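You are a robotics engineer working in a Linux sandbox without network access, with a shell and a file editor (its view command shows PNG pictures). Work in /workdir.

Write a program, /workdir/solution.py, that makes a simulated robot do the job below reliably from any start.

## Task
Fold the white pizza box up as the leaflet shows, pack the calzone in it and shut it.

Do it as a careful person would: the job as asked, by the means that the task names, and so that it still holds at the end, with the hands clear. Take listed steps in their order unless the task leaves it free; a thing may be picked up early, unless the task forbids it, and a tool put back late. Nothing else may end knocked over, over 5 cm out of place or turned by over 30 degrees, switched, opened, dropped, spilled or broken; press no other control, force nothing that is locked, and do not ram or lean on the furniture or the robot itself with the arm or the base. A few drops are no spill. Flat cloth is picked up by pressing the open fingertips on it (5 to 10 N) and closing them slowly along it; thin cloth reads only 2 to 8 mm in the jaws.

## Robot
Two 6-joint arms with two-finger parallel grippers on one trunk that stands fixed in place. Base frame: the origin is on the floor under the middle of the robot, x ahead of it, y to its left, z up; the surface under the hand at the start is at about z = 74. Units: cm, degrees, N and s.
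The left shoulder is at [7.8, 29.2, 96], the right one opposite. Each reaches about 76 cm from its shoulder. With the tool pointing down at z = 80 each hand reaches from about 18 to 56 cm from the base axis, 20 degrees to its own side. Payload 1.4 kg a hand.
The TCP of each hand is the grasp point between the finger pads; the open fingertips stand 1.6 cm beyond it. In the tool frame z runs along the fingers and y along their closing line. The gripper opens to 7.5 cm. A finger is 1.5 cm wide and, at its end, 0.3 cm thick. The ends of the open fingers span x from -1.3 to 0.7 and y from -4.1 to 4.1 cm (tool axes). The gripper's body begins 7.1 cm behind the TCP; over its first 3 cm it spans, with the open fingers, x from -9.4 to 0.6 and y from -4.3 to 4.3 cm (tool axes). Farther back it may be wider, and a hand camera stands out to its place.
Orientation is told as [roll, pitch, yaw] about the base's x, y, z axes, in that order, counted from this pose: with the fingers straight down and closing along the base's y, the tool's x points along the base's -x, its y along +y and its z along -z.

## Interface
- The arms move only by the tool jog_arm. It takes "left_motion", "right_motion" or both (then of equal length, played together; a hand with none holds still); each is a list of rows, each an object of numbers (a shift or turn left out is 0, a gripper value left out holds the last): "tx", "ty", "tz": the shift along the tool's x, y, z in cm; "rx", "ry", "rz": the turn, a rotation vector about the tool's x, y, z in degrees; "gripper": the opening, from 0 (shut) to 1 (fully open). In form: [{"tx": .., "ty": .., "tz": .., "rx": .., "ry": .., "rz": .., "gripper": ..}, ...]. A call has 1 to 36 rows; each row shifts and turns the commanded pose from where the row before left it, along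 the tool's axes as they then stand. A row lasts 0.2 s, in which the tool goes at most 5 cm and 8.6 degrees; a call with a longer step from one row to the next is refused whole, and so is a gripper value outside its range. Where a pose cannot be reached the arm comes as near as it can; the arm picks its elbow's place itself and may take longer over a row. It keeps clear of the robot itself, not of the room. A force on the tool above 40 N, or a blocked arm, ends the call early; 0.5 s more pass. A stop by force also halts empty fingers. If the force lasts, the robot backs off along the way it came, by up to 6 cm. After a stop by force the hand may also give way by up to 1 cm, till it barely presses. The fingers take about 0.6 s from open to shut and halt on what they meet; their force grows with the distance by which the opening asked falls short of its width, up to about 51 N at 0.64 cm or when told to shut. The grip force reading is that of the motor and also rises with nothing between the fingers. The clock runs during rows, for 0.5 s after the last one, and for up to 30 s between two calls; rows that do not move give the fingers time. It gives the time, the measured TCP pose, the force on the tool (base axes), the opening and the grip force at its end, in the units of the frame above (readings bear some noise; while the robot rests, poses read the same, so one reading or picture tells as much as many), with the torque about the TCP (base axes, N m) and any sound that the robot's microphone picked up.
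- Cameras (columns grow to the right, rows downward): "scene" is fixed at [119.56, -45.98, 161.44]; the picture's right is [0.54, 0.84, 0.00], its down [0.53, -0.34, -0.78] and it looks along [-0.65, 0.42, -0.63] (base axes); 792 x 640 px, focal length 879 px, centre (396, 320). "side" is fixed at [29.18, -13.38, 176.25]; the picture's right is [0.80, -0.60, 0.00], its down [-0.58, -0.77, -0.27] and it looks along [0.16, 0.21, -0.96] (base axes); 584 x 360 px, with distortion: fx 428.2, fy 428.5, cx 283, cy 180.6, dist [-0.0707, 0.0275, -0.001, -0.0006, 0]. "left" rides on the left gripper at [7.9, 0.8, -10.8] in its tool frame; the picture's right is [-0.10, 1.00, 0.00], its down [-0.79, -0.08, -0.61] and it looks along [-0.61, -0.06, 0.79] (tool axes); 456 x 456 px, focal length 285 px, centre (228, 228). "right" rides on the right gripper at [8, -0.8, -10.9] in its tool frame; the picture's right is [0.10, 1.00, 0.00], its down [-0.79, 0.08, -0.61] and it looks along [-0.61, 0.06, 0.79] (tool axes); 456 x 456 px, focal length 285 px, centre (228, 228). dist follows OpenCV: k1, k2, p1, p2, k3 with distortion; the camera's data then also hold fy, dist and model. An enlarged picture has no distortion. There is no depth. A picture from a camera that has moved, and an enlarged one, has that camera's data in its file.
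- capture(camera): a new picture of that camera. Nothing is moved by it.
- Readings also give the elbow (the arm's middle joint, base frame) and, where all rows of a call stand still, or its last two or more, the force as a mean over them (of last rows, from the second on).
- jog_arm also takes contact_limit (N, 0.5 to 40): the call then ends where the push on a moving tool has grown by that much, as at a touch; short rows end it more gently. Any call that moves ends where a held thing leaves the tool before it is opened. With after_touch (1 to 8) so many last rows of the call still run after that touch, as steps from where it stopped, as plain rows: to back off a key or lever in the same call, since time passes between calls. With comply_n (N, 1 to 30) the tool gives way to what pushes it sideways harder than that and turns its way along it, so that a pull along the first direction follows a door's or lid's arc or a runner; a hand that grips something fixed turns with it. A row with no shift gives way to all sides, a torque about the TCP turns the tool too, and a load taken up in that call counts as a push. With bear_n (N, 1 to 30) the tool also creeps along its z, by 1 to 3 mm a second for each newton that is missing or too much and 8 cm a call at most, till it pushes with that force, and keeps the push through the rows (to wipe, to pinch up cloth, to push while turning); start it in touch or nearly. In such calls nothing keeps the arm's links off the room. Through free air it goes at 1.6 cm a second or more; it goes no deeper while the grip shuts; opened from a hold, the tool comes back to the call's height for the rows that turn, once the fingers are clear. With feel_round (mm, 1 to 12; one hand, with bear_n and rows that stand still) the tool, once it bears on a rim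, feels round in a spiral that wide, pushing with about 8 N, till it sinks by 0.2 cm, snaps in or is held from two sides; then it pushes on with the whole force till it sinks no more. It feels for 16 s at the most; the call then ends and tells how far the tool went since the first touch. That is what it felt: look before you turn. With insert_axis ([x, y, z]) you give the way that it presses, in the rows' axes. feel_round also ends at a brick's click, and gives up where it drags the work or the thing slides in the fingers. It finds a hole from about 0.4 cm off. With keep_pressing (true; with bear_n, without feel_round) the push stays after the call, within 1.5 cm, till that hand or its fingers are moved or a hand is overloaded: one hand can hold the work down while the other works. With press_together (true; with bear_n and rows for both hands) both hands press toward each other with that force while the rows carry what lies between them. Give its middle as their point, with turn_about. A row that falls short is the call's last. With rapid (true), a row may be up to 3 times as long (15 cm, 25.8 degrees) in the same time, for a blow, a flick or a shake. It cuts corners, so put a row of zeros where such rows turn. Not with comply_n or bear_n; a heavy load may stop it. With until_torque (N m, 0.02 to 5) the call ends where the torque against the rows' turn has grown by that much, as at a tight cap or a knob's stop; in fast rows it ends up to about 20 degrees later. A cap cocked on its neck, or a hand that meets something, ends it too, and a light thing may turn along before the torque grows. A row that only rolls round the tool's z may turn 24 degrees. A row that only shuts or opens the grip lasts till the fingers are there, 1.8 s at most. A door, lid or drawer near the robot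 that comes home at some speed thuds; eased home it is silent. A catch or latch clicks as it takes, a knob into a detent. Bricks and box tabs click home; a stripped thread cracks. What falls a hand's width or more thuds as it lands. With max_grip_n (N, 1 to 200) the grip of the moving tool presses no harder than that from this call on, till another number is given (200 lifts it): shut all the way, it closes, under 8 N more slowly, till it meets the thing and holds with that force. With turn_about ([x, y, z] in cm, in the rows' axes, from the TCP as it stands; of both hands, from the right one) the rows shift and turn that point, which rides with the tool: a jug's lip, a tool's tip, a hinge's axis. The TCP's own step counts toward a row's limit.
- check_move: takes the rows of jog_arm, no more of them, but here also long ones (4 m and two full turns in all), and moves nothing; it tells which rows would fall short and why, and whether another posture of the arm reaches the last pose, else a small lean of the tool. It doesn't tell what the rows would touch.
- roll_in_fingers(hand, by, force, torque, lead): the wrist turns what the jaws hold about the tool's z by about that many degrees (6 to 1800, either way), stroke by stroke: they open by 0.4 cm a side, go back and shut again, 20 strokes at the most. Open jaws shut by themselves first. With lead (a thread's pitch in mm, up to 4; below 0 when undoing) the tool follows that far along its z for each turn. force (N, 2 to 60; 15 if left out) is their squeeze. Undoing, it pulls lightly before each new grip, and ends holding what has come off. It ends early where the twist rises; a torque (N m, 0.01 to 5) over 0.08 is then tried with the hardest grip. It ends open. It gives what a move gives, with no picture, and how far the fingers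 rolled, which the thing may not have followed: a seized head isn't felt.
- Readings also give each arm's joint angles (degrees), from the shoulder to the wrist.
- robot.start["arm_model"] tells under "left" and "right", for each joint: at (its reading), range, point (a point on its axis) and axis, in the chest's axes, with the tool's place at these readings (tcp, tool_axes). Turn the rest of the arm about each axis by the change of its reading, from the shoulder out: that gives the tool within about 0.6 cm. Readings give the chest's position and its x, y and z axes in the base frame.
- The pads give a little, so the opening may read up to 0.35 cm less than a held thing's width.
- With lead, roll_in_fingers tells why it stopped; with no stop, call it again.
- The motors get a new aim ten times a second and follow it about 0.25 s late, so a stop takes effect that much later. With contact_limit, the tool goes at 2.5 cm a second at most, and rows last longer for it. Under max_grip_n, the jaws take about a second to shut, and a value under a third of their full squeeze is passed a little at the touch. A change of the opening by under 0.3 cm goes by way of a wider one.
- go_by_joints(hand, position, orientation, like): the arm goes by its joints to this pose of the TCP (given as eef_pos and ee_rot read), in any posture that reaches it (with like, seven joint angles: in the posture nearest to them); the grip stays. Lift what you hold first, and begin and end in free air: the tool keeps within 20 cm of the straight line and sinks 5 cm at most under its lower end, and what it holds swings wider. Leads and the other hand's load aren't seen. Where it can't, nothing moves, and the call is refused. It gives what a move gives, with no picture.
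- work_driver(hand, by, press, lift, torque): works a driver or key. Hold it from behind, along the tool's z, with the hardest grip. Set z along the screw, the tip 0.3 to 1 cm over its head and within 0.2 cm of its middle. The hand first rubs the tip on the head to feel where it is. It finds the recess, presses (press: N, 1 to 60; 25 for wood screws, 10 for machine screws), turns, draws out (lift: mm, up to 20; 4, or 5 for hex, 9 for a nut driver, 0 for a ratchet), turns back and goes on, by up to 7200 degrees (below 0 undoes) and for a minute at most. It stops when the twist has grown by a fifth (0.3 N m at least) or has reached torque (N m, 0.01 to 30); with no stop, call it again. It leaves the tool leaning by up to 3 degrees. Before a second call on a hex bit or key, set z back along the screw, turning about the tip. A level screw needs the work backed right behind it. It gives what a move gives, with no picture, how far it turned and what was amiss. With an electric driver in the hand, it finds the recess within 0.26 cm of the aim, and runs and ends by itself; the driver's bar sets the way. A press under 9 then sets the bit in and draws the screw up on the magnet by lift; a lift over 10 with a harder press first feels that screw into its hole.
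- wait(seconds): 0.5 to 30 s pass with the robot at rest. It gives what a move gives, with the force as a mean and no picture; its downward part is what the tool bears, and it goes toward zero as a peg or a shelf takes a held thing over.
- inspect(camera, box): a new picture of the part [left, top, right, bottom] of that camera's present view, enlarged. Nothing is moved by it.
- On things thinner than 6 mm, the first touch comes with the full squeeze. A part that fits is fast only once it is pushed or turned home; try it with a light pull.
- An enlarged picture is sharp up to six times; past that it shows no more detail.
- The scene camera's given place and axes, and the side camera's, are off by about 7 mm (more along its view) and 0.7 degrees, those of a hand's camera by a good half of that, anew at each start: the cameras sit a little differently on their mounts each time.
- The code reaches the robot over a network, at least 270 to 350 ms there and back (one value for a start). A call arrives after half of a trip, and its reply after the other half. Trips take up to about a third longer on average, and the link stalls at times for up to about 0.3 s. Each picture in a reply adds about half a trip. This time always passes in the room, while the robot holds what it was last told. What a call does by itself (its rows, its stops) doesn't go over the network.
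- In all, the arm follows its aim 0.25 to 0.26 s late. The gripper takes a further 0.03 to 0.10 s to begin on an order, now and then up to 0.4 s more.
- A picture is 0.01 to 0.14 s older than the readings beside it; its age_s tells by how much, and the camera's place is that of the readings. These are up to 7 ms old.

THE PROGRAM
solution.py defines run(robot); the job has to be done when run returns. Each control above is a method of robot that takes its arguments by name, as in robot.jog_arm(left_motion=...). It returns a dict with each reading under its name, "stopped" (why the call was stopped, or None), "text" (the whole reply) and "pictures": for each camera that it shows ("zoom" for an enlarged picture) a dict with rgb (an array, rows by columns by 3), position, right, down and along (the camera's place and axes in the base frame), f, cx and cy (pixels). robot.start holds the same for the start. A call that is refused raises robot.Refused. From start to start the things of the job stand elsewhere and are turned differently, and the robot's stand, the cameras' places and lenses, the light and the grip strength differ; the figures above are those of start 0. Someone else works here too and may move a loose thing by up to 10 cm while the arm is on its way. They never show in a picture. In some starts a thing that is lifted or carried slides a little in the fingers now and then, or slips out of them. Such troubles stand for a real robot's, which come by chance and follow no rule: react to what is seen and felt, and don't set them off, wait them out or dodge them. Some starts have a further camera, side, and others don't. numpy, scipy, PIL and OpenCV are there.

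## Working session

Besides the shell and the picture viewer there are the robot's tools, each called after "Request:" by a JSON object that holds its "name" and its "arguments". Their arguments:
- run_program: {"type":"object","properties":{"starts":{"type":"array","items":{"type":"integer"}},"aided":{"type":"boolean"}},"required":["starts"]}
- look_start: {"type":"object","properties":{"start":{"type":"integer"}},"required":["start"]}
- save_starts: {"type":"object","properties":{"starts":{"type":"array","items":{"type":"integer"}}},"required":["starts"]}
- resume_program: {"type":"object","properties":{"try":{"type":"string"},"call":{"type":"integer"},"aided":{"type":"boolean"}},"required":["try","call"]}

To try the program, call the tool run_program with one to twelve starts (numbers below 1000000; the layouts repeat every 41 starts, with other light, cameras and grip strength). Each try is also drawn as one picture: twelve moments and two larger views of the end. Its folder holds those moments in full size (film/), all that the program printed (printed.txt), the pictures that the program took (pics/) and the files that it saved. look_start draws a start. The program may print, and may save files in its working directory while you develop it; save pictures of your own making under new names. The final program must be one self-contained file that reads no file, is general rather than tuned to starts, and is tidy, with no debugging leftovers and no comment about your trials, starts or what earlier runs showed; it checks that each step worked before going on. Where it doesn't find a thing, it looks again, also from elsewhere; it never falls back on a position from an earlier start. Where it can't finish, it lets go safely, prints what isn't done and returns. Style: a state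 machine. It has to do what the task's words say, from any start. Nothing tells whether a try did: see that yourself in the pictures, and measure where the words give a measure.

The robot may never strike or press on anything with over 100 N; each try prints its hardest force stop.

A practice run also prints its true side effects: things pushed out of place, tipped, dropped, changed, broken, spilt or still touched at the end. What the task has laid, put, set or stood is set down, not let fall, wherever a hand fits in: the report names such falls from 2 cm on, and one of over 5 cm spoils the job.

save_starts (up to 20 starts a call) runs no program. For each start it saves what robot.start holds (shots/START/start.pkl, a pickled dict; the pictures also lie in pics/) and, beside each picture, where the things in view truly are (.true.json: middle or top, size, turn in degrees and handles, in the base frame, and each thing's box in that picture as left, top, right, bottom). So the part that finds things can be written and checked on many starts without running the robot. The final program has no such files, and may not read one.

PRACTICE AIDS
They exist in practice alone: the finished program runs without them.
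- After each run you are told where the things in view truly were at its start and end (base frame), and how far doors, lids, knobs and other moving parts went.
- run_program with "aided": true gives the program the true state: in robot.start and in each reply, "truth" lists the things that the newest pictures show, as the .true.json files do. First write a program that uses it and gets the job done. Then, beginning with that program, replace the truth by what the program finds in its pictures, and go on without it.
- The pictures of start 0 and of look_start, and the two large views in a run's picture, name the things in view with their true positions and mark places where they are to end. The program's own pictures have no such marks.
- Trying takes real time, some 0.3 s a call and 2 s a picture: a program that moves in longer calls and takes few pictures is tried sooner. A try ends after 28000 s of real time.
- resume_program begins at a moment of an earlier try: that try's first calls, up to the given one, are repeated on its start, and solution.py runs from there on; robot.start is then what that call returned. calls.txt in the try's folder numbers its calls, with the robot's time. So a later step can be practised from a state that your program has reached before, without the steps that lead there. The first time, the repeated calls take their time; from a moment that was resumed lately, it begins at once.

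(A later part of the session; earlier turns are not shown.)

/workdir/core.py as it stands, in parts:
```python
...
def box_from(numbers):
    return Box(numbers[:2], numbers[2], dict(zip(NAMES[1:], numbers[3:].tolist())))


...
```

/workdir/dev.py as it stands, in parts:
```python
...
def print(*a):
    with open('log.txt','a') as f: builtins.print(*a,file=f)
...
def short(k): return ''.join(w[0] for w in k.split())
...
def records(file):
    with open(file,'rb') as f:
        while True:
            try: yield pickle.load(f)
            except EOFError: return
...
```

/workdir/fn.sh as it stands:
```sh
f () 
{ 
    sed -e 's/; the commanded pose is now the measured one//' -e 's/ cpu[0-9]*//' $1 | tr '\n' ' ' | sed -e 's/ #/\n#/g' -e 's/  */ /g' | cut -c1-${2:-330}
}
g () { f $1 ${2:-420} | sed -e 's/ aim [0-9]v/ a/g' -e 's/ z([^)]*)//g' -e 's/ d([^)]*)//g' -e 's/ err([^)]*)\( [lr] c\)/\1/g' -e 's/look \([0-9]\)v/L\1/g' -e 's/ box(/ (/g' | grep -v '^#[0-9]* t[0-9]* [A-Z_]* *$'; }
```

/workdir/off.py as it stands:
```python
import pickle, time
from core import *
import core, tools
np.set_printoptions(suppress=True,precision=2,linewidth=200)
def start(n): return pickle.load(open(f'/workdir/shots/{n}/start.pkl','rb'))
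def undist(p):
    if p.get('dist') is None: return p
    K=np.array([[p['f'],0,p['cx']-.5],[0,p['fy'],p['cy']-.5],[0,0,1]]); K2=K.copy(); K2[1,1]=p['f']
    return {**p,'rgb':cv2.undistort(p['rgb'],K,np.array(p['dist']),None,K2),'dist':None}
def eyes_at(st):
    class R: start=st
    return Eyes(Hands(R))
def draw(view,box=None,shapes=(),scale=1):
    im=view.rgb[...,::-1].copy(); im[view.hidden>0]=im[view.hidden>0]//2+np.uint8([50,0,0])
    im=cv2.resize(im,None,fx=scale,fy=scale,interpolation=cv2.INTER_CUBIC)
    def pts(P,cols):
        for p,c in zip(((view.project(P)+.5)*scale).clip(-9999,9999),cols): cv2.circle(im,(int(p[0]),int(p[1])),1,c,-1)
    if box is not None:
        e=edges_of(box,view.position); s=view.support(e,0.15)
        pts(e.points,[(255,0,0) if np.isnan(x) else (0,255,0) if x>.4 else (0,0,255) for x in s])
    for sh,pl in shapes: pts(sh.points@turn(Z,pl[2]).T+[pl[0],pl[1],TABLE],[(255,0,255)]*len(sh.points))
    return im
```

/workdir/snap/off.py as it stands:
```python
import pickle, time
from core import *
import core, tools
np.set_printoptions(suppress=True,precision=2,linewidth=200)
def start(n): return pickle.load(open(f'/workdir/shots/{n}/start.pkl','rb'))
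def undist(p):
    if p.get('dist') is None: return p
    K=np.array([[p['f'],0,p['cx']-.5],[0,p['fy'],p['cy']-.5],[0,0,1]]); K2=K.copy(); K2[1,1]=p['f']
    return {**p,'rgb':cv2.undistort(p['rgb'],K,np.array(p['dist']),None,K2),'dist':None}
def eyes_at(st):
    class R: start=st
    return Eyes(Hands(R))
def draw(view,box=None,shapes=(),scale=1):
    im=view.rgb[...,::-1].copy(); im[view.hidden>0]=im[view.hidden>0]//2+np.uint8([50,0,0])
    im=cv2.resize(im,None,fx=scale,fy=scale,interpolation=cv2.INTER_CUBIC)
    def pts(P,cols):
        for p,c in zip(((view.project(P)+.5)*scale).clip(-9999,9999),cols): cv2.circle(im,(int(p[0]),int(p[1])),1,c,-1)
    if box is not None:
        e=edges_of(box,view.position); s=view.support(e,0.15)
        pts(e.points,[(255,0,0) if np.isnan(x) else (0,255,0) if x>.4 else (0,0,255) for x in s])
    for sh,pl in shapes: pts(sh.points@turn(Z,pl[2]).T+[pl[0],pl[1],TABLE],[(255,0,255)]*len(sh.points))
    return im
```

```bash
cd /workdir; . ./fn.sh; g runs/085_start124/log.txt 330 | tail -12; echo; g runs/085_start135/log.txt 400 | tail -12
```

```text
#687 t1363 FOLD_WINGS a Eiw+8 Elfe-9 Erfe-4 l c2.3 L5 Eiw+8 Elfe-9 Erfe-5 (42.7 -5.6 17.7) rlw=0
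#699 t1390 FOLD_WINGS a Eiw+8 Elfe-9 Erfe-5 l c2.2 L5 Eiw+8 Elfe-9 Erfe-5 (42.8 -5.5 17.6) rlw=0
#711 t1417 FOLD_WINGS a Eiw+8 Elfe-9 Erfe-5 l c3.0 L5 Eiw+7 Elfe-8 Erfe-5 (42.9 -5.4 17.0) rlw=0
#723 t1445 FOLD_WINGS goal (42.9 0.6 29.0) 0s carry a Eiw+7 Elfe-8 Erfe-6 r c0.0 L4 Eiw+9 Elfe-8 Erfe-6 (43.1 0.3 27.6) a Eiw+9 Elfe-8 Erfe-6 l c0.2 L5 Eiw+8 Elfe-7 Erfe-6 (43.0 0.2 28.2) rlw=1
#746 t1495 FOLD_WINGS goal (43.0 0.2 4.2) 1s carry a Eiw+8 Elfe-7 Elbe+4 Erfe-6 r c0.0 L7 Eiw+9 Elfe+11 Erfe+10 BAD (43.1 0.0 4.5) a Eiw+9 Elfe+11 Erfe+10 BAD l c0.1 Trouble while folding the wings of the lid: the box is not as it was
#767 t1534 RECOVER L7 Eiw+8 Elfe+35 Erfe-9 BAD (43.1 -0.0 4.5) 
#777 t1552 FOLD_WINGS goal (43.1 -6.0 22.5) 0s carry a Eiw+8 Elfe+35 Erfe-9 BAD r c0.3 Trouble while folding the wings of the lid: the box is not as it was
#783 t1562 RECOVER L7 Eiw+9 Elfe+11 Erfe-8 BAD (43.1 -0.1 4.4) 
#795 t1589 FOLD_WINGS goal (43.1 -3.1 22.4) 0s carry a Eiw+9 Elfe+12 Erfe-8 BAD r c0.4 L7 Eiw+7 Elfe-7 Erfe-8 (42.9 -3.0 21.9) a Eiw+7 Elfe-7 Erfe-8 l c1.6 L4 Eiw+7 Elfe-8 Erfe-7 (42.9 -2.9 21.9) rlw=8
#820 t1640 FOLD_WINGS a Eiw+7 Elfe-8 Erfe-7 l c0.5 L4 Eiw+7 Elfe-9 Erfe-7 (42.4 -3.2 23.8) rlw=23
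#830 t1662 FOLD_WINGS a Eiw+7 Elfe-9 Erfe-7 r c0.8 a Eiw+7 Elfe-9 Erfe-7 l c0.1 L4 Efw-4 Eiw+7 Elfe-9 Erfe-7 (42.4 -3.2 23.7) rlw=86
#861 t1715 FOLD_WINGS goal (42.4 -6.2 5.7) 1s carry a err(0.1 -0.3 0.6) Efw-4 Eiw+7 Elfe-9 Erfe-7 r c0.0 L4 Efw-4 Eiw+8 Elfe-8 Erfe-6 (42.5 -6.0 6.5) a Eiw+8 Elfe-8 Erfe-5 l c0.1 a Eiw+8 Elfe-8 Erfe-5 r c1.1 lo

#741 t1468 FOLD_WINGS goal (39.5 -2.2 24.1) 0s carry a err(0.2 0.3 0.2) Efw-4 Eiw+10 Elfe+9 Erfe+5 Erbe+4 r c0.0 L7 Eiw+9 Elfe+9 Erfe+8 Erbe+4 (39.0 -1.9 23.8) a err(-0.0 0.4 0.0) Eiw+9 Elfe+9 Erfe+8 Erbe+4 l c0.2 L7 Eiw+9 Elfe+8 Erfe+7 (39.0 -1.9 23.5) rlw=1
#775 t1550 FOLD_WINGS a err(-0.1 0.4 0.0) Eiw+9 Elfe+8 Erfe+7 l c0.2 L7 Eiw+8 Elfe+9 Erfe-9 Erbe+4 (39.0 -1.9 23.6) rlw=14
#792 t1593 FOLD_WINGS goal (30.0 -1.9 -18.4) 1s carry a err(0.3 0.2 0.6) Eiw+9 Elfe+8 Erfe-8 Erbe+4 r c0.0 L4 Eiw+10 Elfe+8 Erfe-8 Erbe+4 (29.9 -1.5 -17.9) wt=82 iw=97 a Eiw+10 Elfe+8 Erfe-8 r c1.3 a Eiw+10 Elfe+11 Erfe-9 BAD l c0.8 L4 Eiw+10 Elfe+11 Erfe-9 BAD (29.9 -
#830 t1673 FOLD_WINGS goal (38.9 -1.5 18.1) 0s carry a err(0.4 -0.1 0.0) Eiw+10 Elfe+11 Erfe-9 BAD r c0.0 L4 Eiw+10 Elfe+12 Erfe-8 BAD (38.7 -1.5 17.7) wt=79 iw=100 a Eiw+10 Elfe+12 Erfe-8 BAD l c1.6 L5 Eiw+10 Elfe+12 Erfe-9 BAD (37.8 -1.8 19.0) rlw=25
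#852 t1723 FOLD_WINGS a Eiw+10 Elfe+12 Erfe-9 BAD r c1.6 a err(-0.3 0.1 -0.4) Eiw+10 Elfe+12 Erfe-9 BAD l c1.3 L4 Eiw+8 Elfe+11 Erfe-9 BAD (37.7 -1.7 18.9) rlw=88
#882 t1777 RAISE_LID a Eiw+9 Elfe+10 Erfe-8 BAD r c0.0 a Eiw+9 Elfe+10 Erfe-8 BAD l c0.0 L4 Eiw+9 Elfe+10 Erfe-8 (37.7 -1.8 19.3) bw=15
#902 t1819 PACK calzone (60.1 -4.8 75.2 -93.3) ([60.5, -4.8, 76.7], -93.0) calzone (60.1 -4.8 75.2 -93.3) ([60.5, -4.8, 76.7], -93.0) calzone (60.1 -4.6 75.2 -94.2) ([60.5, -4.8, 76.7], -93.0) !! 912 ['stopped in row 4 (right hand): the held thing left the tool']
#913 t1840 PACK calzone (59.8 -4.7 75.2 -95.2) ([60.2, -4.8, 76.7], -96.0) calzone (59.8 -4.7 75.2 -95.2) ([60.2, -4.8, 76.7], -96.0) calzone (60.0 -4.6 75.2 -98.0) ([60.2, -4.8, 76.7], -96.0) !! 923 ['stopped in row 4 (right hand): the held thing left the tool']
#924 t1854 PACK calzone (59.8 -4.7 75.2 -98.9) ([60.2, -4.9, 76.7], -98.0) calzone (59.8 -4.6 75.2 -99.4) ([60.2, -4.9, 76.7], -98.0) calzone (59.9 -4.7 75.2 -99.8) ([60.2, -4.9, 76.7], -98.0)
#937 t1875 PACK calzone (38.3 -1.9 74.3 -64.2) ([38.1, -1.5, 75.8], -68.0) calzone (38.3 -1.9 74.3 -64.2) ([38.1, -1.5, 75.8], -68.0)
#941 t1875 SHUT_LID a Eiw+6 Elfe+9 r c0.3 a Eiw+6 Elfe+9 l c0.9 L4 Eiw+8 Ebw+83 El+94 Elf+49 Elfe+8 BAD (37.8 -2.1 18.4) bw=6 l=-3 lf=37
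#1014 t1974 FINISH L7 Eiw+8 Ebw+82 El+94 Elf+49 Elfe+10 Erfe-11 BAD (37.8 -2.1 18.6) l=-3 The box is folded, the calzone is in it and the lid is shut. END t2008 calls 1027 pics 362 
```

```bash
cd /workdir; . ./fn.sh; g runs/085_start145/log.txt 500 | tail -12; echo; g runs/085_start127/log.txt 400 | tail -14
```

```text
#647 t1299 FOLD_WINGS a Eiw+9 Elfe+12 Erfe-8 BAD l c0.9 L4 err(0.1 -0.2 -0.9) Efw-4 Eiw+9 Elfe+12 Erfe-8 BAD (32.3 -2.5 -13.3) lf=53 llw=25
#657 t1321 FOLD_WINGS goal (32.3 -5.5 -31.3) 2s carry a err(0.5 -0.1 0.0) Efw-4 Eiw+9 Elfe+13 Erfe-8 BAD r c0.0 L4 err(0.1 -0.1 -0.8) Eiw+9 Elfe+11 Erfe-8 BAD (31.7 -5.1 -31.0) a Eiw+9 Elfe+11 Erfe-8 BAD r c1.1 a err(0.1 -0.1 -0.8) Eiw+9 Elfe+11 Erfe-8 BAD l c0.7 L4 Eiw+9 Elfe+11 Erfe-8 BAD (31.6 -5.0 -31.1) llw=88
#695 t1391 FOLD_WINGS goal (40.6 -8.0 22.9) 0s carry a err(0.4 -0.2 -0.0) Eiw+9 Elfe+10 Erfe-7 r c0.0 L7 err(0.3 0.0 -0.2) Eiw+8 Elfe-7 Erfe-7 (40.5 -8.2 22.8) wt=75 iw=104 a Eiw+8 Elfe-7 Erfe-7 l c0.0 L6 Eiw+8 Elfe-7 Erfe-8 (40.6 -8.1 21.8) rlw=12
#724 t1455 FOLD_WINGS a Eiw+8 Elfe-7 Erfe-8 l c0.0 L4 Eiw+8 Elfe-7 Erfe-8 (40.4 -8.5 24.1) rlw=30
#734 t1477 FOLD_WINGS a err(0.4 -0.0 0.2) Eiw+8 Elfe-7 Erfe-8 r c0.8 a Eiw+8 Elfe-7 Erfe-8 l c0.1 L4 Eiw+8 Elfe-7 Erfe-8 (40.4 -8.4 24.1) rlw=88
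#765 t1530 RAISE_LID a Eiw+8 Elfe-7 Erfe-8 r c0.0 a Eiw+8 Elfe-7 Erfe-8 l c0.0 L4 Eiw+8 Elfe-7 Erfe-8 (40.3 -8.4 25.0) bw=14 l=-3
#782 t1568 PACK calzone (62.6 -16.8 75.2 38.9) ([62.6, -18.0, 76.7], -144.0) calzone (62.6 -16.8 75.2 38.9) ([62.6, -18.0, 76.7], -144.0) calzone (62.6 -16.8 75.2 37.0) ([62.6, -18.0, 76.7], -144.0) !! 792 ['stopped in row 6 (right hand): the held thing left the tool']
#793 t1588 PACK calzone (60.7 -16.8 75.2 36.6) ([60.3, -18.0, 76.7], -147.0) calzone (60.7 -16.8 75.2 36.6) ([60.3, -18.0, 76.7], -147.0) calzone (60.2 -16.7 75.2 35.6) ([60.3, -18.0, 76.7], -147.0) !! 803 ['stopped in row 6 (right hand): the held thing left the tool']
#805 t1605 PACK calzone (56.2 -17.5 75.2 36.1) ([55.2, -18.3, 76.7], -154.0) calzone (56.2 -17.2 75.2 35.6) ([55.2, -18.3, 76.7], -154.0) calzone (55.7 -17.2 75.2 28.6) ([55.2, -18.3, 76.7], -154.0)
#819 t1631 PACK calzone (39.9 -8.6 74.3 26.7) ([40.0, -8.9, 75.8], -154.0) calzone (39.9 -8.6 74.3 26.7) ([40.0, -8.9, 75.8], -154.0)
#823 t1631 SHUT_LID a err(0.3 0.1 -0.3) Eiw+8 Elfe+7 Erfe-7 r c0.7 a Eiw+8 Elfe+7 Erfe-7 l c1.0 L9 err(1.0 1.9 -8.0) Eiw+7 Ebw+56 El+55 Elf-34 Ellw+14 Elfe-9 Erfe-9 BAD (44.4 -16.9 25.0) bw=40 l=28 lf=119 ls=88 llw=76
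#894 t1747 FINISH L6 err(0.5 0.1 -0.5) Eiw+8 Ebw+59 El+62 Elf+17 Ellw+14 Elfe-9 Erfe-8 BAD (43.9 -18.7 32.8) l=18 lf=66 The box is folded, the calzone is in it and the lid is shut. END t1757 calls 902 pics 303 

#376 t812 FOLD_EARS goal (46.6 22.6 -13.9) 6s carry a l c0.0 L4 (46.4 23.2 -14.1) a l c0.3 a r c2.1 L4 (46.4 23.2 -14.1) ls=78 lfe=90
#414 t900 FOLD_EARS a r c3.1 a l c0.7 L5 (46.4 23.3 -14.1) ls=77 lbe=93
#445 t964 FOLD_EARS goal (46.4 17.3 21.9) 5s carry a l c0.0 L4 (46.7 17.1 20.3) ls=88 goal (49.7 11.1 74.3) 5s carry a l c0.3 L4 (50.1 11.3 73.2) a r c2.0 a l c1.9 L4 (50.1 11.4 73.1) ls=82 rs=80 rb
#495 t1074 SQUARE_SIDES a l c0.3 L4 (50.2 11.5 72.9) ls=88
#505 t1091 SQUARE_SIDES a l c0.1 L4 (50.0 11.6 71.5) rs=88
#514 t1105 RAISE_FRONT goal (47.0 8.6 -30.5) 4s carry a l c0.3 L4 (47.3 17.4 -6.4) carry a l c0.0 L4 (47.4 8.7 -30.0) a l c0.3 a r c0.6 L4 (47.5 8.8 -29.8) fw=51
#560 t1196 ROLL_FRONT a l c0.5 a r c0.2 L7 Elfe-74 Erfe-81 BAD (47.5 8.9 -29.6) fw=52 wt=38 iw=79
#609 t1303 ROLL_FRONT a Elfe-74 Erfe-81 BAD l c0.5 a Elfe-74 Erfe-82 BAD r c0.0 L4 Elfe-75 Erfe-82 BAD (47.6 8.8 -29.3) fw=52 wt=34
#656 t1399 ROLL_FRONT a Elfe-75 Erfe-82 BAD l c0.5 a Elfe-75 Erfe-82 BAD r c0.0 L4 Elfe-73 Erfe-81 BAD (47.6 8.7 -28.9) fw=49 rfe=87
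#702 t1491 ROLL_FRONT a err(-0.1 -0.3 -0.2) Elfe-73 Erfe-81 BAD l c0.5 a Elfe-73 Erfe-80 BAD r c0.1 !! 736 ['right hand out of reach, approached as far as the arm can: row 6 (row 6: the arm would meet the other arm; short by 0.6 cm and 1.0 degrees)'] Trouble while rolling the inner wall in and latching it: the right hand w
#736 t1553 RECOVER !! 737 ['right hand out of reach, approached as far as the arm can: row 5 (row 5: the arm would meet the other arm; short by 1.3 cm and 0.0 degrees)'] !! 738 ['left hand out of reach, approached as far as the arm can: row 9 (row 9: the arm would meet the other arm; short by 1.3 cm and 0.0 degrees)'] L7 err(2.4 3.0 5.1) Efw-6 Eiw-120 Elfe-104 Elbe+18 Erfe-81 BAD (47.1 7.6
#749 t1578 ROLL_FRONT a err(2.4 3.0 5.1) Efw-6 Eiw-120 Elfe-104 Elbe+18 Erfe-81 BAD l c0.5 Trouble while rolling the inner wall in and latching it: the box is not as it was
#754 t1583 RECOVER L9 Elfe-72 Erfe-81 BAD (44.8 4.5 -33.9) 
#768 t1612 ROLL_FRONT a Elfe-72 Erfe-82 BAD l c0.6 a err(-0.0 0.4 -0.0) Elfe-72 Erfe-82 BAD r c0.4 L4 Ers+15 Erfe-61 BAD (43.9 4.1 -38.4) fw=36 wt=29 iw=63 ls=82 lfe=76 rs=71 rfe=67 STOPPED END t1698 calls 814 pics 243 
```

```bash
cd /workdir; cat src/i_eyes.py
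```

```text
# ---------------------------------------------------------------- fitting the box and the cameras to the pictures

# How far off things may be: a camera's mount (degrees and cm), an arm's joints and their sag, and a single picture.
FIXED_DOUBT = np.repeat([0.7, 0.9], 3)
HAND_DOUBT = np.r_[np.repeat([0.4, 0.4], 3), 1.5, 3, 3, 3, 2, 2, 0.01, 0.3, 0.4, 0.8, 1.0, 0.8]
HAND_SLACK, FIXED_SLACK = np.repeat([0.3, 0.1], 3), np.repeat([0.1, 0.07], 3)
# What of a hand covers its own camera's picture, and which of an arm's balls make up one solid part.
PALM_ROW = 0.7
FINGER_CORNERS = np.array([(0.9, -0.25, 0.3), (0.9, 0.6, 0.3), (0.9, 2.5, -7.0), (0.9, 2.5, -9), (-0.9, -0.25, 0.3),
                           (-7, -0.25, -7.5)])
ARM_PARTS = [np.r_[:5], np.r_[5:10], np.r_[10:15], np.r_[14:16, 19:22], np.r_[16:19], np.r_[21:27], np.r_[27:32]]
# A fit of the box: the panels that the pictures leave in doubt, and the share of its edges that they show.
Fit = namedtuple('Fit', 'box unsure share')


def spins(axes, points):
    """Twists for a turn of one degree about each of these lines."""
    return np.radians(np.concatenate([axes, np.cross(points, axes)], -1))


def freedoms(axes, point):
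    """Twists for turns about three axes through a point, and for shifts along them."""
    return np.r_[spins(axes.T, point), np.c_[np.zeros((3, 3)), axes.T]]


def numbers_of(box):
    return np.r_[box.middle[:2], box.yaw, [box.angles[name] for name in NAMES[1:]]]


def box_from(numbers):
    return Box(numbers[:2], numbers[2], dict(zip(NAMES[1:], numbers[3:].tolist())))


class Eyes:
    """The cameras, and what has been learnt about their errors and those of the arms that carry them."""

    def __init__(self, hands):
        self.hands, self.arms, start = hands, hands.arms, hands.robot.start
        self.fixed = {name: View(name, picture) for name, picture in start['pictures'].items() if name not in HANDS}
        self.errors = {**{name: np.zeros(6) for name in self.fixed}, **{hand: np.zeros(18) for hand in HANDS}}
        self.mounts = {}
        for hand, arm in self.arms.items():
            position, axes = View(hand, start['pictures'][hand]).given
            tip, tool_axes = arm.pose(arm.angles(start[f'{hand}_joint angles']))
            self.mounts[hand] = (position - tip) @ tool_axes, tool_axes.T @ axes

    def mounted(self, hand, tip, axes):
        """The place and the axes of a hand's camera."""
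        (offset, mount), errors = self.mounts[hand], self.errors[hand]
        return tip + apply(axes, offset + errors[3:6]), axes @ from_vector(errors[:3]) @ mount

    def place(self, view):
        errors = self.errors[view.camera]
        if view.camera in HANDS:
            arm = self.arms[view.camera]
            points, lines, tip, axes = arm.chain(view.read + arm.error(view.read))
            position, turned = self.mounted(view.camera, tip, axes)
            joints = spins(lines, points)
            view.twists = np.r_[freedoms(axes, position), joints, joints * arm.load(view.read)[:, None]]
            view.pivot = points[4]
        else:
            position, turned = view.given[0] + errors[3:], from_vector(errors[:3]) @ view.given[1]
            view.twists = freedoms(np.eye(3), position)
            view.pivot = position + turned[:, 2] * (TABLE - position[2]) / turned[2, 2]
        spin = from_vector(view.slack[:3])
        view.position, view.axes = view.pivot + spin @ (position - view.pivot) + view.slack[3:], spin @ turned

    def take(self, camera, blocks=(), points=None):
        """A new picture; of a fixed camera, the part round these points."""
        robot, hands = self.hands.robot, self.hands
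        if camera in HANDS:
            picture = hands.note(robot.capture(camera=camera))['pictures'][camera]
        else:
            whole = self.fixed[camera]
            size = np.array(whole.rgb.shape[1::-1])
            pixels = np.array([(0, 0), size]) if points is None else whole.project(points).clip(0, size)
            half = size * np.clip((np.ptp(pixels, axis=0) / size).max() / 2 + 0.02, 0.1, 0.5)
            middle = np.clip((pixels.min(0) + pixels.max(0)) / 2, half, size - half)
            part = np.r_[middle - half, middle + half].round().astype(int).tolist()
            picture = hands.note(robot.inspect(camera=camera, box=part))['pictures']['zoom']
        return self.view_of(camera, picture, blocks)

    def view_of(self, camera, picture, blocks):
        """A picture that has just been taken, without the parts that the robot and these blocks cover."""
        view = View(camera, picture, self.hands.read(camera) if camera in HANDS else None)
        self.place(view)
        for hand, arm in self.arms.items():
            q, gap = self.hands.joints(hand), self.hands.opening(hand)
            if hand == camera:
                tip, axes = arm.pose(q)
                view.hidden[int(len(view.hidden) * PALM_ROW):] = 1
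                for side in (1, -1):
                    view.hide(tip + ((FINGER_CORNERS + Y * gap / 2) * [1, side, 1]) @ axes.T)
            else:
                balls = arm.balls(q, gap)
                for part in ARM_PARTS:
                    view.hide_balls(balls[part], RADII[part])
        view.hide_blocks([BEAM, MAST, *blocks])
        return view

    def solve(self, views, box, expected, doubt, scale, learn=False):
        """The box that best fits the views' matches and what is expected, and how far off it may still be."""
        cameras = list(self.errors) if learn else []
        doubts = [doubt] + [HAND_DOUBT if name in HANDS else FIXED_DOUBT for name in cameras]
        doubts += [HAND_SLACK if view.camera in HANDS else FIXED_SLACK for view in views]
        ends = np.cumsum([len(part) for part in doubts])
        columns = [slice(end - len(part), end) for end, part in zip(ends, doubts)]
        doubts = np.concatenate(doubts)
        for width_now in scale * np.array([4, 2, 1, 1]):
            now = np.concatenate([numbers_of(box) - numbers_of(expected)] + [self.errors[name] for name in cameras]
                                 + [view.slack for view in views])
            normal, pull = np.diag(doubts ** -2.0), -now / doubts ** 2
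            axes, shifts = frames_of(box)
            creases = [box.crease(name) for name in NAMES[1:]]
            twists = np.r_[freedoms(np.eye(3), box.middle)[[3, 4, 2]],
                           [spins(np.cross(out, fold), hinge) for hinge, out, fold in creases]]
            for view, own in zip(views, columns[1 + len(cameras):]):
                panels, flat, planes, weights = view.matches
                points, planes = shifts[panels] + apply(axes[panels], flat), planes @ view.axes.T
                misses, lines = dot(planes, points - view.position), np.c_[np.cross(points, planes), planes]
                slopes = np.zeros((len(misses), len(doubts)))
                slopes[:, columns[0]] = lines @ twists.T * np.c_[np.ones((len(misses), 3)), CARRIES[panels]]
                slopes[:, own] = -lines @ freedoms(np.eye(3), view.pivot).T
                if learn:
                    slopes[:, columns[1 + cameras.index(view.camera)]] = -lines @ view.twists.T
                noise = 0.1 + 1.2 * np.linalg.norm(points - view.position, axis=-1) / view.f
                weights = weights / noise ** 2 / (1 + (misses / width_now) ** 2) ** 2
                normal += slopes.T @ (slopes * weights[:, None])
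                pull -= slopes.T @ (weights * misses)
            now = now + np.linalg.solve(normal, pull)
            box = box_from(numbers_of(expected) + now[columns[0]])
            for name, part in zip(cameras, columns[1:]):
                self.errors[name] = now[part]
            for hand, arm in self.arms.items():
                arm.offsets, arm.sag = self.errors[hand][6:12], self.errors[hand][12:]
            for view, own in zip(views, columns[1 + len(cameras):]):
                view.slack = now[own]
                self.place(view)
        return box, np.sqrt(np.diag(np.linalg.inv(normal)))[columns[0]]

    def agreement(self, views, box, names=NAMES):
        """For each panel, how many edge points should show, and how many do."""
        due, shown = np.zeros((2, len(NAMES)))
        for view in views:
            edges = edges_of(box, view.position, names)
            support = view.support(edges, 0.15)
            weights = edges.weights * np.isfinite(support)
            due += np.bincount(edges.panels, weights, len(NAMES))
            shown += np.bincount(edges.panels, weights * np.nan_to_num(support), len(NAMES))
        return due, shown

    def refine(self, views, box, expected, doubt, reaches, names=NAMES, learn=False):
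        for reach in reaches:
            for view in views:
                view.match(box, reach, names)
            box, left = self.solve(views, box, expected, doubt, reach / 2, learn)
        return box, left

    @staticmethod
    def scan(views, box, name, expected):
        """The box with one crease, or all three of the front, at the angles that the pictures bear out best."""
        if name == 'front wall':
            trials = [front_folded(box, wall, slope - wall) for wall in range(0, 95, 6) for slope in range(0, 280, 7)
                      if -4 < slope - wall < min(185, 100 + wall)]
        else:
            trials = [box.folded({name: angle}) for angle in np.arange(-49, 137, 3.5)]

        def merit(trial):
            score = -2 * np.log1p((numbers_of(trial) - numbers_of(expected))[3:] ** 2 / 20 ** 2).sum()
            for view in views:
                edges = edges_of(trial, view.position, carried_by(name))
                score += np.nansum(edges.weights * (view.support(edges, 0.3 if name == 'front wall' else 0.2) - 0.4))
            return score

        return max(trials, key=merit)

    def locate(self, views, expected, loose=(), start=None, shift=0.6):
        """Fit the box, which may have shifted a little, and whose loose creases may be far from what is expected."""
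        firm = [name for name in NAMES if not any(name in carried_by(other) for other in loose)]
        doubt = np.r_[shift, shift, 3 * shift, [0.7] * (len(NAMES) - 1)]
        self.relax(views)
        box, _ = self.refine(views, start or expected, start or expected, doubt, (2 * shift, shift, 0.3), firm)
        placed, todo, scanned = Box(box.middle, box.yaw, expected.angles), list(loose), set()
        doubt[3:] = [1.0 if abs(expected.angles[name]) < 3 else 2.5 for name in NAMES[1:]]
        for _ in range(2):
            for name in todo:
                box = self.scan(views, box, name, expected)
                scanned.update(FRONT[::2] if name == 'front wall' else [name])
            doubt[3:][np.isin(NAMES[1:], list(scanned))] = 25
            placed = placed.folded({'wall top': box.angles['wall top']})
            box, left = self.refine(views, box, placed, doubt, (0.4, 0.25))
            due, shown = self.agreement(views, box)
            share, count = shown.sum() / (due.sum() + 5), shown.sum()
            todo = [name for name, d, s in zip(NAMES, due, shown) if d > 12 and s < 0.3 * d
                    and name not in (*scanned, 'base', 'wall top')]
            if not todo or share < 0.4:
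                break
        due, shown = due[1:] @ CARRIES[1:], shown[1:] @ CARRIES[1:]
        unsure = [name for k, name in enumerate(NAMES[1:]) if name in scanned
                  and (left[k + 3] > 2.2 + 2 * (name in FRONT) or shown[k] < max(6, 0.45 * due[k]))]
        if share < 0.5 or count < 20 or left[:2].max() > 0.25:
            unsure = ['base']
        return Fit(box, unsure, share)

    def search(self, views, expected, loose):
        """Fit the box, which may be a good way from where it is expected."""
        fits = []
        for view in views:
            edges = edges_of(expected, view.position)
            shape = Shape((edges.points - expected.middle)[::3] @ expected.axes, edges.across[::3] @ expected.axes)
            place, score = hunt([view], [view.channel(WHITE, 1.5)], shape, numbers_of(expected)[:3], (14, 14, 35), 1)
            if score > 0.03:
                fits.append(self.locate(views, expected, loose, Box(place, place[2], expected.angles)))
        best = max(fits, key=lambda fit: fit.share, default=Fit(expected, ['base'], 0))
        return self.locate(views, expected, loose, best.box)

    def align(self, views, new, box):
        """Learn the errors of the cameras and the arms from pictures of the flat blank, some of which are new."""
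        doubt = np.r_[5, 5, 10, [0.4] * (len(NAMES) - 1)]
        for view in new:
            place, _ = hunt([view], [view.channel(WHITE, 1.5)], shape_of(box), numbers_of(box)[:3], (4, 4, 8))
            view.match(Box(place, place[2]), 1.0)
        flat = Box(box.middle, box.yaw)
        for reach in (1.2, 0.7, 0.4, 0.2):
            box, _ = self.solve(views, box, flat, doubt, reach / 2, True)
            for view in views if reach < 0.3 else new:
                view.match(box, reach)
        return self.solve(views, box, flat, doubt, 0.1, True)[0]

    def shows(self, view, box):
        due, shown = self.agreement([view], box)
        return shown.sum() > 0.6 * due.sum() + 10

    def find_blank(self, views):
        """Find the flat blank anywhere, either way round, and learn first errors of the cameras from it."""
        place, _ = hunt(views, [view.channel(WHITE, 1.5) for view in views], shape_of(Box((0, 0), 0)),
                        np.array([42, 10, 0]), (30, 36, 180), 1.8)
        box = Box(place, place[2])
        for box in (box, Box(box.at(0, 16), box.yaw + 180)):
            self.errors = {name: errors * 0 for name, errors in self.errors.items()}
            self.relax(views)
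            box = self.align(views, views, box)
            due, shown = self.agreement(views, box)
            if shown.sum() > 0.65 * due.sum() + 40:
                return box
        return None

    def relax(self, views):
        """Put the views' cameras where the errors that have been learnt say."""
        for hand, arm in self.arms.items():
            arm.offsets, arm.sag = self.errors[hand][6:12], self.errors[hand][12:]
        for view in views:
            view.slack = np.zeros(6)
            self.place(view)


def find_leaflet(views):
    place, score = hunt(views, [view.channel(WHITE, 1.5) for view in views], LEAFLET_SHAPE, np.array([55, 20, -90]), (36, 60, 90))
    return place if score > 0.15 else None


def find_board(views, near=(58, -5), span=30):
    place, score = hunt(views, [view.channel(DARK, 1.5) for view in views], BOARD_SHAPE, np.r_[near[:2], 0], (span, span, 90))
    return place if score > 0.2 else None


def find_calzone(views, near, span):
    place, score = hunt(views, [view.channel(ORANGE, 1.0) for view in views], CALZONE_SHAPE, np.r_[near[:2], 0], (span, span, 90), 0.2)
    return place if score > 0.3 else None


def find_edge(views, box, facing):
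    """The table's near edge, which runs roughly across this bearing: the way in from it, and its distance from the base."""
    ring = shape_of(box)
    ring = box.middle + (ring.points + ring.outs * 2.5) @ box.axes.T
    whites = [view.channel(WHITE, 1.5) for view in views]
    samples = [view.sample(white, view.project(ring)) for view, white in zip(views, whites)]
    kept = [(view, -1.5 * np.abs(white - np.nanpercentile(wood, 35)))
            for view, white, wood in zip(views, whites, samples) if np.isfinite(wood).sum() > 10]
    place, score = hunt(*zip(*kept), EDGE_SHAPE, np.r_[(box.middle - level(facing) * 20)[:2], facing], (10, 10, 24))
    return (level(place[2]), level(place[2])[:2] @ place[:2]) if score > 0.1 else None
```

```bash
cd /workdir; sed -n 1,150p src/h_see.py; cat replay.py t2.py
```

```text
# ---------------------------------------------------------------- pictures

NAMES = list(PANELS)
PARENTS = np.array([NAMES.index(panel.parent or 'base') for panel in PANELS.values()])
OUTS = np.array([panel.out for panel in PANELS.values()])
CARRIES = np.array([[other in carried_by(name) for name in NAMES[1:]] for other in NAMES])
CORNERS = np.array(list(itertools.product((-1, 1), repeat=3)))
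RING = level(np.arange(0, 360, 45))
# Points on a thing's outline and the directions that lead out of it there, in its own frame.
Shape = namedtuple('Shape', 'points outs')
# Edges of the box as a camera has them: panel, place, direction along and across, and how much each counts.
Edges = namedtuple('Edges', 'panels points along across weights')


def dot(a, b):
    return (a * b).sum(-1)


def rim_of(corners, spacing):
    """Points round a flat outline."""
    corners = np.asarray(corners, float)
    points, outs = [], []
    normal = unit(np.cross(corners, np.roll(corners, -1, 0)).sum(0))
    for a, b in zip(corners, np.roll(corners, -1, 0)):
        count = int(np.linalg.norm(b - a) / spacing)
        points += [a + (b - a) * (k + 0.5) / count for k in range(count)]
        outs += [unit(np.cross(b - a, normal))] * count
    return Shape(np.array(points), np.array(outs))


def fences():
    """For each panel, lines (a, b, c) with a u + b v + c < 0 all over it."""
    lines = np.tile([0, 0, -1.0], (len(PANELS), 8, 1))
    for fence, panel in zip(lines, PANELS.values()):
        hull = cv2.convexHull(np.float32(panel.outline[:, :2]))[:, 0]
        outs = unit(np.roll(hull, -1, 0) - hull)[:, ::-1] * [1, -1]
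        fence[:len(hull)] = np.c_[outs, -dot(outs, hull)]
    return lines


FENCES = fences()


def within(points):
    """Whether points[panel, k] of the flat blank lie on that panel."""
    return (points[..., :2] @ inverse(FENCES[..., :2]) + FENCES[:, None, :, 2]).max(-1) < 0


def blank_edges():
    """Points along the cut edges and the creases: their panels, places and ways out, and which lie on a crease."""
    parts = []
    for k, panel in enumerate(PANELS.values()):
        points, outs = rim_of(panel.outline, 0.7)
        beyond = within(np.tile(points + outs * 0.3, (len(PANELS), 1, 1)))
        kept = ~beyond[PARENTS == k].any(0)
        parts.append((np.full(kept.sum(), k), points[kept], outs[kept], beyond[PARENTS[k]][kept]))
    return [np.concatenate(part) for part in zip(*parts)]


EDGE_PANELS, EDGE_POINTS, EDGE_OUTS, ON_CREASE = blank_edges()


def frames_of(box):
    return [np.array(part) for part in zip(*map(box.frame, NAMES))]


def edges_of(box, eye, names=NAMES):
    """The edges of some panels at which the picture from this place should turn from white to something darker."""
    axes, shifts = frames_of(box)
    chosen = np.isin(EDGE_PANELS, [NAMES.index(name) for name in names])
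    k, crease = EDGE_PANELS[chosen], ON_CREASE[chosen]
    points, out, normal = shifts[k] + apply(axes[k], EDGE_POINTS[chosen]), apply(axes[k], EDGE_OUTS[chosen]), axes[k, :, 2]
    sight, along = unit(eye - points), np.cross(normal, out)
    across = np.cross(along, sight)
    weights = np.linalg.norm(across, axis=-1)
    across = unit(across) * np.sign(dot(across, out))[:, None]
    face = normal * np.sign(dot(normal, sight))[:, None]
    points = points + np.where(crease[:, None], across, face) * CARD / 2
    local_eye, local = ((place - shifts[:, None]) @ axes for place in (eye, points + across * 0.25))
    share = local_eye[..., 2] / (local_eye[..., 2] - local[..., 2] + 1e-9)
    hit = within(local_eye + (local - local_eye) * share[..., None]) & (share > 0)
    ahead = (1 - share) * np.linalg.norm(eye - points, axis=-1) > 0.5
    hit[k, np.arange(len(k))] = False
    hidden, on_card = (hit & ahead).any(0), (hit & ~ahead).any(0)
    ridge = dot(apply(axes[PARENTS[k]], OUTS[k]), across) > 0.15
    strip = ~crease & (dot(out, sight) > 0.25)
    near = ~hidden & np.where(crease, ridge & ~on_card, strip | ~on_card) & (strip | (dot(face, sight) > 0.15))
    far = ~hidden & strip & on_card & (dot(out, sight) > 0.6)
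    return Edges(*(np.concatenate([a[near], b[far]]) for a, b in (
        (k, k), (points, points - face * CARD), (along, along), (across, -across), (weights, weights))))


class View:
    """A picture, and where its camera stood."""

    def __init__(self, camera, picture, read=None):
        self.camera, self.read, self.rgb = camera, read, picture['rgb']
        self.f, self.centre = picture['f'], np.array([picture['cx'], picture['cy']]) - 0.5
        self.given = np.array(picture['position'], float), np.array([picture[k] for k in ('right', 'down', 'along')]).T
        self.position, self.axes = self.given
        self.hidden = np.zeros(self.rgb.shape[:2], np.uint8)
        self.slack, self.matches, self.pivot, self.twists = np.zeros(6), None, None, None

    def project(self, points):
        local = (points - self.position) @ self.axes
        return local[..., :2] / np.maximum(local[..., 2:], 0.01) * self.f + self.centre

    def hide(self, points):
        """Leave out the part of the picture that these points span."""
        points = points[(points - self.position) @ self.axes[:, 2] > 1.5]
        if len(points) > 2:
            cv2.fillConvexPoly(self.hidden, cv2.convexHull(np.int32(self.project(points).clip(-9999, 9999))), 1)

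    def hide_balls(self, middles, radii):
        sights = unit(middles - self.position)
        rings = RING @ inverse(tool(sights, self.axes[:, 1]))
        self.hide((middles[:, None] + rings * radii[:, None, None] * 1.1).reshape(-1, 3))

    def hide_blocks(self, blocks):
        for block in blocks:
            corners = block.middle + (CORNERS * (block.half + 0.5)) @ block.axes.T
            self.hide(np.linspace(corners[:, None], corners, 12).reshape(-1, 3))

    def without(self, outlines, blocks=()):
        """The same view, with more of it left out."""
        view = copy(self)
        view.hidden = self.hidden.copy()
        view.hide_blocks(blocks)
        for outline in outlines:
            view.hide(outline)
        return view

    def channel(self, weights=None, blur=0.7):
        """The blue in the picture, or a mix of its colours' logarithms; nan where it is hidden."""
        rgb = np.float32(self.rgb)
        image = cv2.GaussianBlur(rgb[..., 2] if weights is None else np.log(rgb + 6) @ np.float32(weights), (0, 0), blur)
        image[self.hidden > 0] = np.nan
        return image

    @cached_property
    def blue(self):
        return self.channel()

    @staticmethod
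    def sample(image, pixels):
        flat = np.float32(pixels).reshape(-1, 2).clip(-9, 9999)
        maps = np.resize(flat, (len(flat) // 1024 + 1, 1024, 2))
        values = cv2.remap(image, maps, None, cv2.INTER_LINEAR, borderMode=cv2.BORDER_CONSTANT, borderValue=np.nan)
"""Re-run the perception on the views that a run saved."""
from off import *
import json, glob, sys
from PIL import Image
def records(file):
    with open(file,'rb') as f:
        while True:
            try: yield pickle.load(f)
            except EOFError: return
def files(folder): return sorted((f[:-4] for f in glob.glob(folder+'/pics/*.png') if '/000_' not in f),key=lambda f:int(f.split('/')[-1].split('_')[0]))
def load(folder,r,offset=0):
    st=pickle.load(open(folder+'/start.pkl','rb')); e=eyes_at(st); e.errors={k:v.copy() for k,v in r['errors'].items()}; e.relax([]); views=[]; fs=files(folder)
    for t in r['taken']:
        e.hands.reply=t['reply']; f=fs[t['pic']-1+offset]
        assert f.endswith(t['camera'] if t['camera'] in HANDS else 'zoom')
        views.append(e.view_of(t['camera'],{**json.load(open(f+'.json')),'rgb':np.array(Image.open(f+'.png').convert('RGB'))},t['blocks']))
    return e,views
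def offset_of(folder):
    rs=[t for r in records(folder+'/views.pkl') for t in r['taken']]; fs=files(folder)
    return max(range(0,len(fs)-rs[-1]['pic']+1),key=lambda o:sum(fs[t['pic']-1+o].endswith(t['camera'] if t['camera'] in HANDS else 'zoom') for t in rs))
def short(k): return ''.join(w[0] for w in k.split())
def errs(box,r):
    d=numbers_of(box)-r['true']; d[:3]-=r['gauge']; d[2]=wrap(d[2]); e=dict(zip(NAMES[1:],d[3:])); e['inner wall']+=e.pop('wall top')
    return d[:3],e
def line(box,r):
    d,e=errs(box,r); return (f'{d}' if np.abs(d[:2]).max()>.5 or abs(d[2])>1.5 else '')+''.join(f' {short(k)}{v:+.0f}' for k,v in e.items() if abs(v)>4.5)
from replay import *
for folder in sys.argv[2:]:
  o=offset_of(folder)
  for r in records(folder+'/views.pkl'):
    if r['kind']!='look' or r['true'] is None: continue
    if sys.argv[1]!='all' and not any(sys.argv[1] in l for l in r['loose']): continue
    e,views=load(folder,r,o); X=box_from(r['expected']); loose=[l for l in r['loose'] if l!='inner wall' or 'front wall' not in r['loose']]
    if 'front wall' in loose and X.angles['wall top']==32: X=X.folded(RAISED)
    out=''
    if loose and 'ear' in loose[0]: loose=[PANELS[loose[0]].parent]+loose
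    for n in range(2+len(e.fixed),len(views)+1):
        t=time.process_time(); fit=e.locate(views[:n],X,loose); out+=f" | {n}v{line(fit.box,r)} {[short(u) for u in fit.unsure] or ''} {time.process_time()-t:.0f}s"
        if not fit.unsure: break
    if sys.argv[1]!='all' or line(fit.box,r) or fit.unsure: print(folder[-6:],r['call'],[short(l) for l in loose],r['true'][3:6].round(),out,flush=True)
```

```bash
cd /workdir; ls runs/085_start135/film; sed -n '941,1014p' runs/085_start135/calls.txt | awk '{printf "%s:%s ", $1,$2}'; ls runs/085_start135/pics | grep png | tail -16; grep -n -A12 'SHUT_LID' runs/085_start135/log.txt | cut -c1-200
```

```text
00_0s.png
01_67s.png
02_115s.png
03_206s.png
04_298s.png
05_480s.png
06_683s.png
07_1000s.png
08_1176s.png
09_1448s.png
10_1691s.png
11_2009s.png
941:1876.6 942:1882.8 943:1883.1 944:1883.7 945:1884.2 946:1884.7 947:1886.5 948:1887.9 949:1893.8 950:1894.1 951:1895.7 952:1897.5 953:1898.9 954:1900.0 955:1901.0 956:1902.4 957:1903.4 958:1904.4 959:1905.8 960:1906.8 961:1907.8 962:1909.3 963:1910.3 964:1911.3 965:1912.7 966:1913.7 967:1914.7 968:1916.1 969:1917.2 970:1918.6 971:1919.6 972:1920.6 973:1922.0 974:1923.2 975:1924.2 976:1925.2 977:1926.7 978:1927.9 979:1929.1 980:1930.3 981:1931.5 982:1932.9 983:1934.0 984:1935.0 985:1936.2 986:1937.2 987:1938.2 988:1939.2 989:1940.2 990:1941.2 991:1942.3 992:1943.3 993:1944.3 994:1945.3 995:1946.3 996:1947.3 997:1948.5 998:1949.6 999:1950.7 1000:1951.7 1001:1952.7 1002:1953.7 1003:1954.7 1004:1955.7 1005:1956.8 1006:1958.2 1007:1959.6 1008:1961.0 1009:1963.0 1010:1973.8 1011:1974.1 1012:1974.6 1013:1975.0 1014:1975.5 964_zoom.png
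965_left.png
966_right.png
968_right.png
974_zoom.png
975_zoom.png
976_left.png
977_right.png
979_right.png
985_zoom.png
986_zoom.png
987_left.png
988_right.png
990_right.png
998_zoom.png
999_zoom.png
204:#941 t1875 cpu96 SHUT_LID
205-   aim 4v Eiw+6 Elfe+9 r c0.3 z(-0.1 0.4 -0.9) d(-0.3 0.1 0.0)
206-   aim 1v Eiw+6 Elfe+9 l c0.9 z(0.1 -0.6 -0.8) d(0.1 0.2 -0.0)
207-   look 4v Eiw+8 Ebw+83 El+94 Elf+49 Elfe+8 BAD box(37.8 -2.1 18.4) bw=6 l=-3 lf=37
208:#1014 t1974 cpu97 SHUT_LID
209-#1014 t1974 cpu97 FINISH
210-   look 7v Eiw+8 Ebw+82 El+94 Elf+49 Elfe+10 Erfe-11 BAD box(37.8 -2.1 18.6) l=-3
211-The box is folded, the calzone is in it and the lid is shut.
212-END t2008 cpu100 calls 1027 pics 362
```

View /workdir/runs/085_start135/film.png

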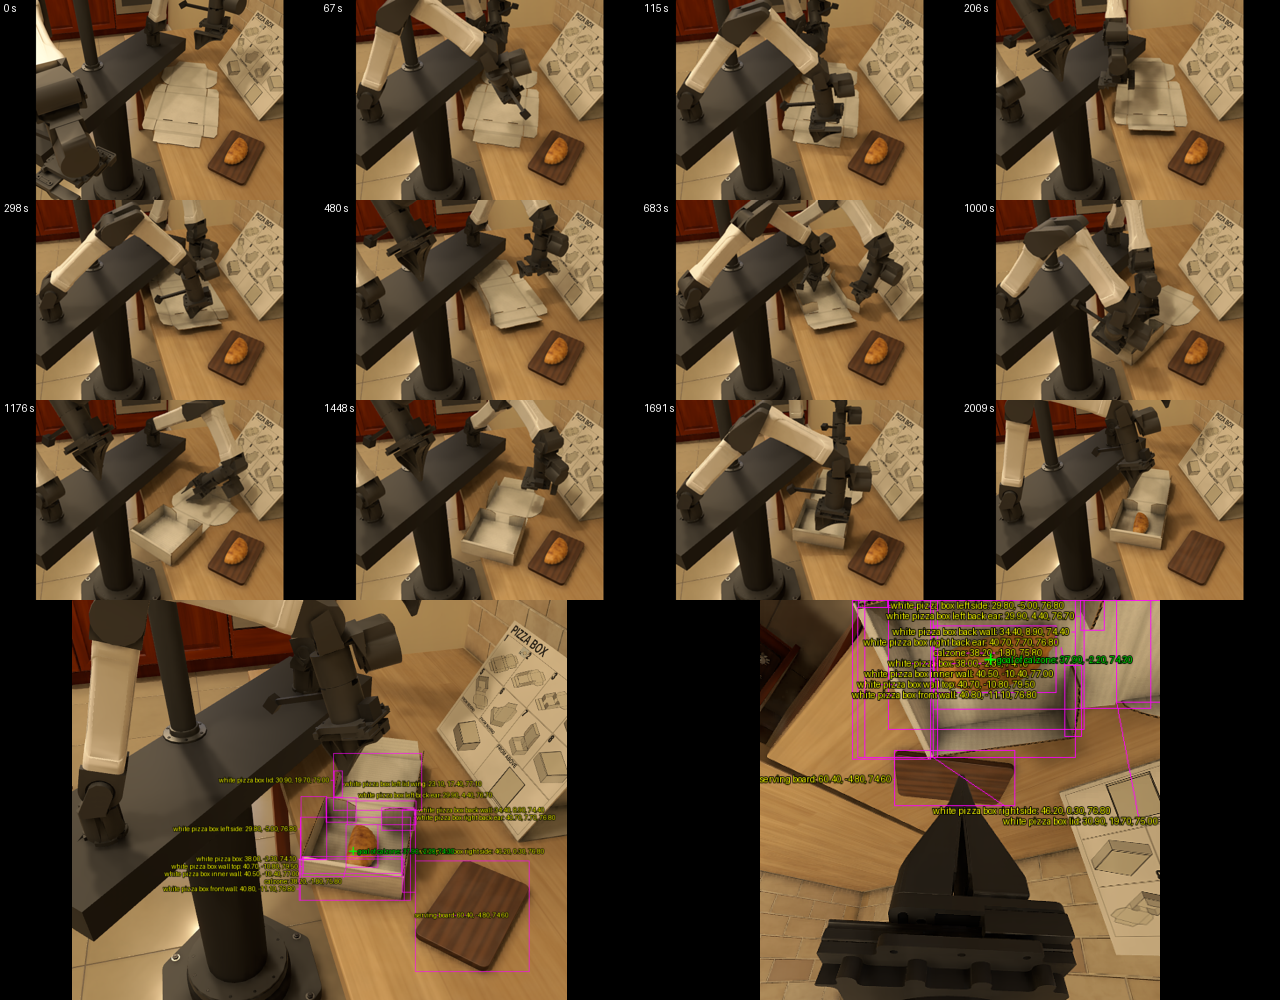

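```bash
cd /workdir; for n in 124 134 135 145; do echo == $n; python3 - <<E
from dev import *
last=None
for r in records('runs/085_start$n/views.pkl'):
    if r['kind']=='look' and r['true'] is not None:
        A=box_from(r['true']).angles; G=box_from(r['got']).angles
        if A['front wall']<85: continue
        cur=tuple(round(A[k]) for k in ('back wall','lid','lid flap','left lid wing','right lid wing'))
        if cur!=last: builtins.print(r['call'],cur,round(G['lid flap']),end='; ')
        last=cur
builtins.print(); builtins.print({short(k):round(v) for k,v in A.items()})
E
done; . ./fn.sh;  g runs/085_start124/log.txt 3000 | tail -1 | cut -c200-
```

```text
== 124
536 (0, 0, 0, 0, 0) 1; 546 (0, 0, 18, 0, 0) 19; 580 (0, 0, 57, 0, 0) 56; 591 (0, 0, 57, 16, 0) 56; 601 (0, 0, 45, 26, 0) 53; 631 (0, 0, 45, 86, 0) 46; 723 (0, 0, 45, 85, 0) 44; 746 (0, 0, 45, 85, 1) 45; 820 (0, 0, 45, 85, 8) 45; 830 (0, 0, 46, 85, 23) 45; 861 (0, 0, 46, 85, 86) 45; 904 (0, 0, 46, 95, 86) 45; 
{'b': 0, 'fw': 90, 'wt': 79, 'iw': 100, 'bw': 0, 'l': 0, 'lf': 46, 'ls': 91, 'llw': 95, 'lfe': 90, 'lbe': 89, 'rs': 90, 'rlw': 86, 'rfe': 90, 'rbe': 91}
== 134
543 (0, 0, 0, 0, 0) 1; 559 (0, 0, 22, 0, 0) 23; 603 (0, 0, 58, 0, 0) 57; 624 (0, 0, 57, 17, 0) 57; 634 (0, 0, 57, 34, 0) 57; 679 (0, 0, 57, 57, 0) 56; 722 (0, 0, 57, 93, 0) 57; 762 (0, 0, 57, 93, 25) 56; 796 (0, 0, 57, 93, 83) 58; 825 (0, 0, 57, 93, 91) 57; 844 (13, -3, 57, 90, 91) 56; 888 (14, -3, 57, 90, 91) 56; 953 (88, 94, 85, 90, 91) 86; 
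{'b': 0, 'fw': 90, 'wt': 84, 'iw': 95, 'bw': 88, 'l': 94, 'lf': 85, 'ls': 91, 'llw': 90, 'lfe': 90, 'lbe': 90, 'rs': 90, 'rlw': 91, 'rfe': 90, 'rbe': 90}
== 135
539 (0, 0, 0, 0, 0) 1; 555 (0, 0, 13, 0, 0) 14; 572 (0, 0, 29, 0, 0) 28; 600 (0, 0, 55, 0, 0) 54; 616 (0, 0, 55, 6, 0) 54; 631 (0, 0, 43, 19, 0) 49; 667 (0, 0, 43, 85, 0) 43; 713 (0, 0, 44, 85, 0) 42; 775 (0, 0, 44, 85, 1) 43; 792 (0, 0, 44, 85, 14) 43; 830 (0, 0, 44, 93, 14) 42; 852 (0, 0, 44, 93, 25) 42; 882 (0, 0, 44, 93, 88) 43; 902 (15, -2, 44, 93, 88) 42; 1014 (6, -3, 37, 93, 88) 86; 
{'b': 0, 'fw': 90, 'wt': 78, 'iw': 101, 'bw': 6, 'l': -3, 'lf': 37, 'ls': 91, 'llw': 93, 'lfe': 90, 'lbe': 90, 'rs': 91, 'rlw': 88, 'rfe': 90, 'rbe': 91}
== 145
512 (0, 0, 0, 0, 0) 1; 530 (0, 0, 9, 0, 0) 9; 545 (0, 0, 22, 0, 0) 21; 595 (0, 0, 57, 0, 0) 56; 636 (0, 0, 56, 10, 0) 56; 647 (0, 0, 56, 18, 0) 55; 657 (0, 0, 53, 25, 0) 54; 695 (0, 0, 53, 88, 0) 51; 724 (0, 0, 53, 88, 12) 52; 734 (0, 0, 53, 88, 30) 52; 765 (0, 0, 53, 88, 88) 52; 782 (14, -3, 53, 88, 88) 53; 894 (40, 28, 119, 76, 88) 85; 902 (40, 18, 66, 76, 88) 84; 
{'b': 0, 'fw': 90, 'wt': 74, 'iw': 105, 'bw': 40, 'l': 18, 'lf': 66, 'ls': 88, 'llw': 76, 'lfe': 90, 'lbe': 100, 'rs': 89, 'rlw': 88, 'rfe': 90, 'rbe': 91}
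5 r c1.1 L4 Eiw+8 Elfe-8 Erfe-5 (42.5 -6.0 6.4) llw=95 STOPPED END t1800 calls 904 pics 328 
```

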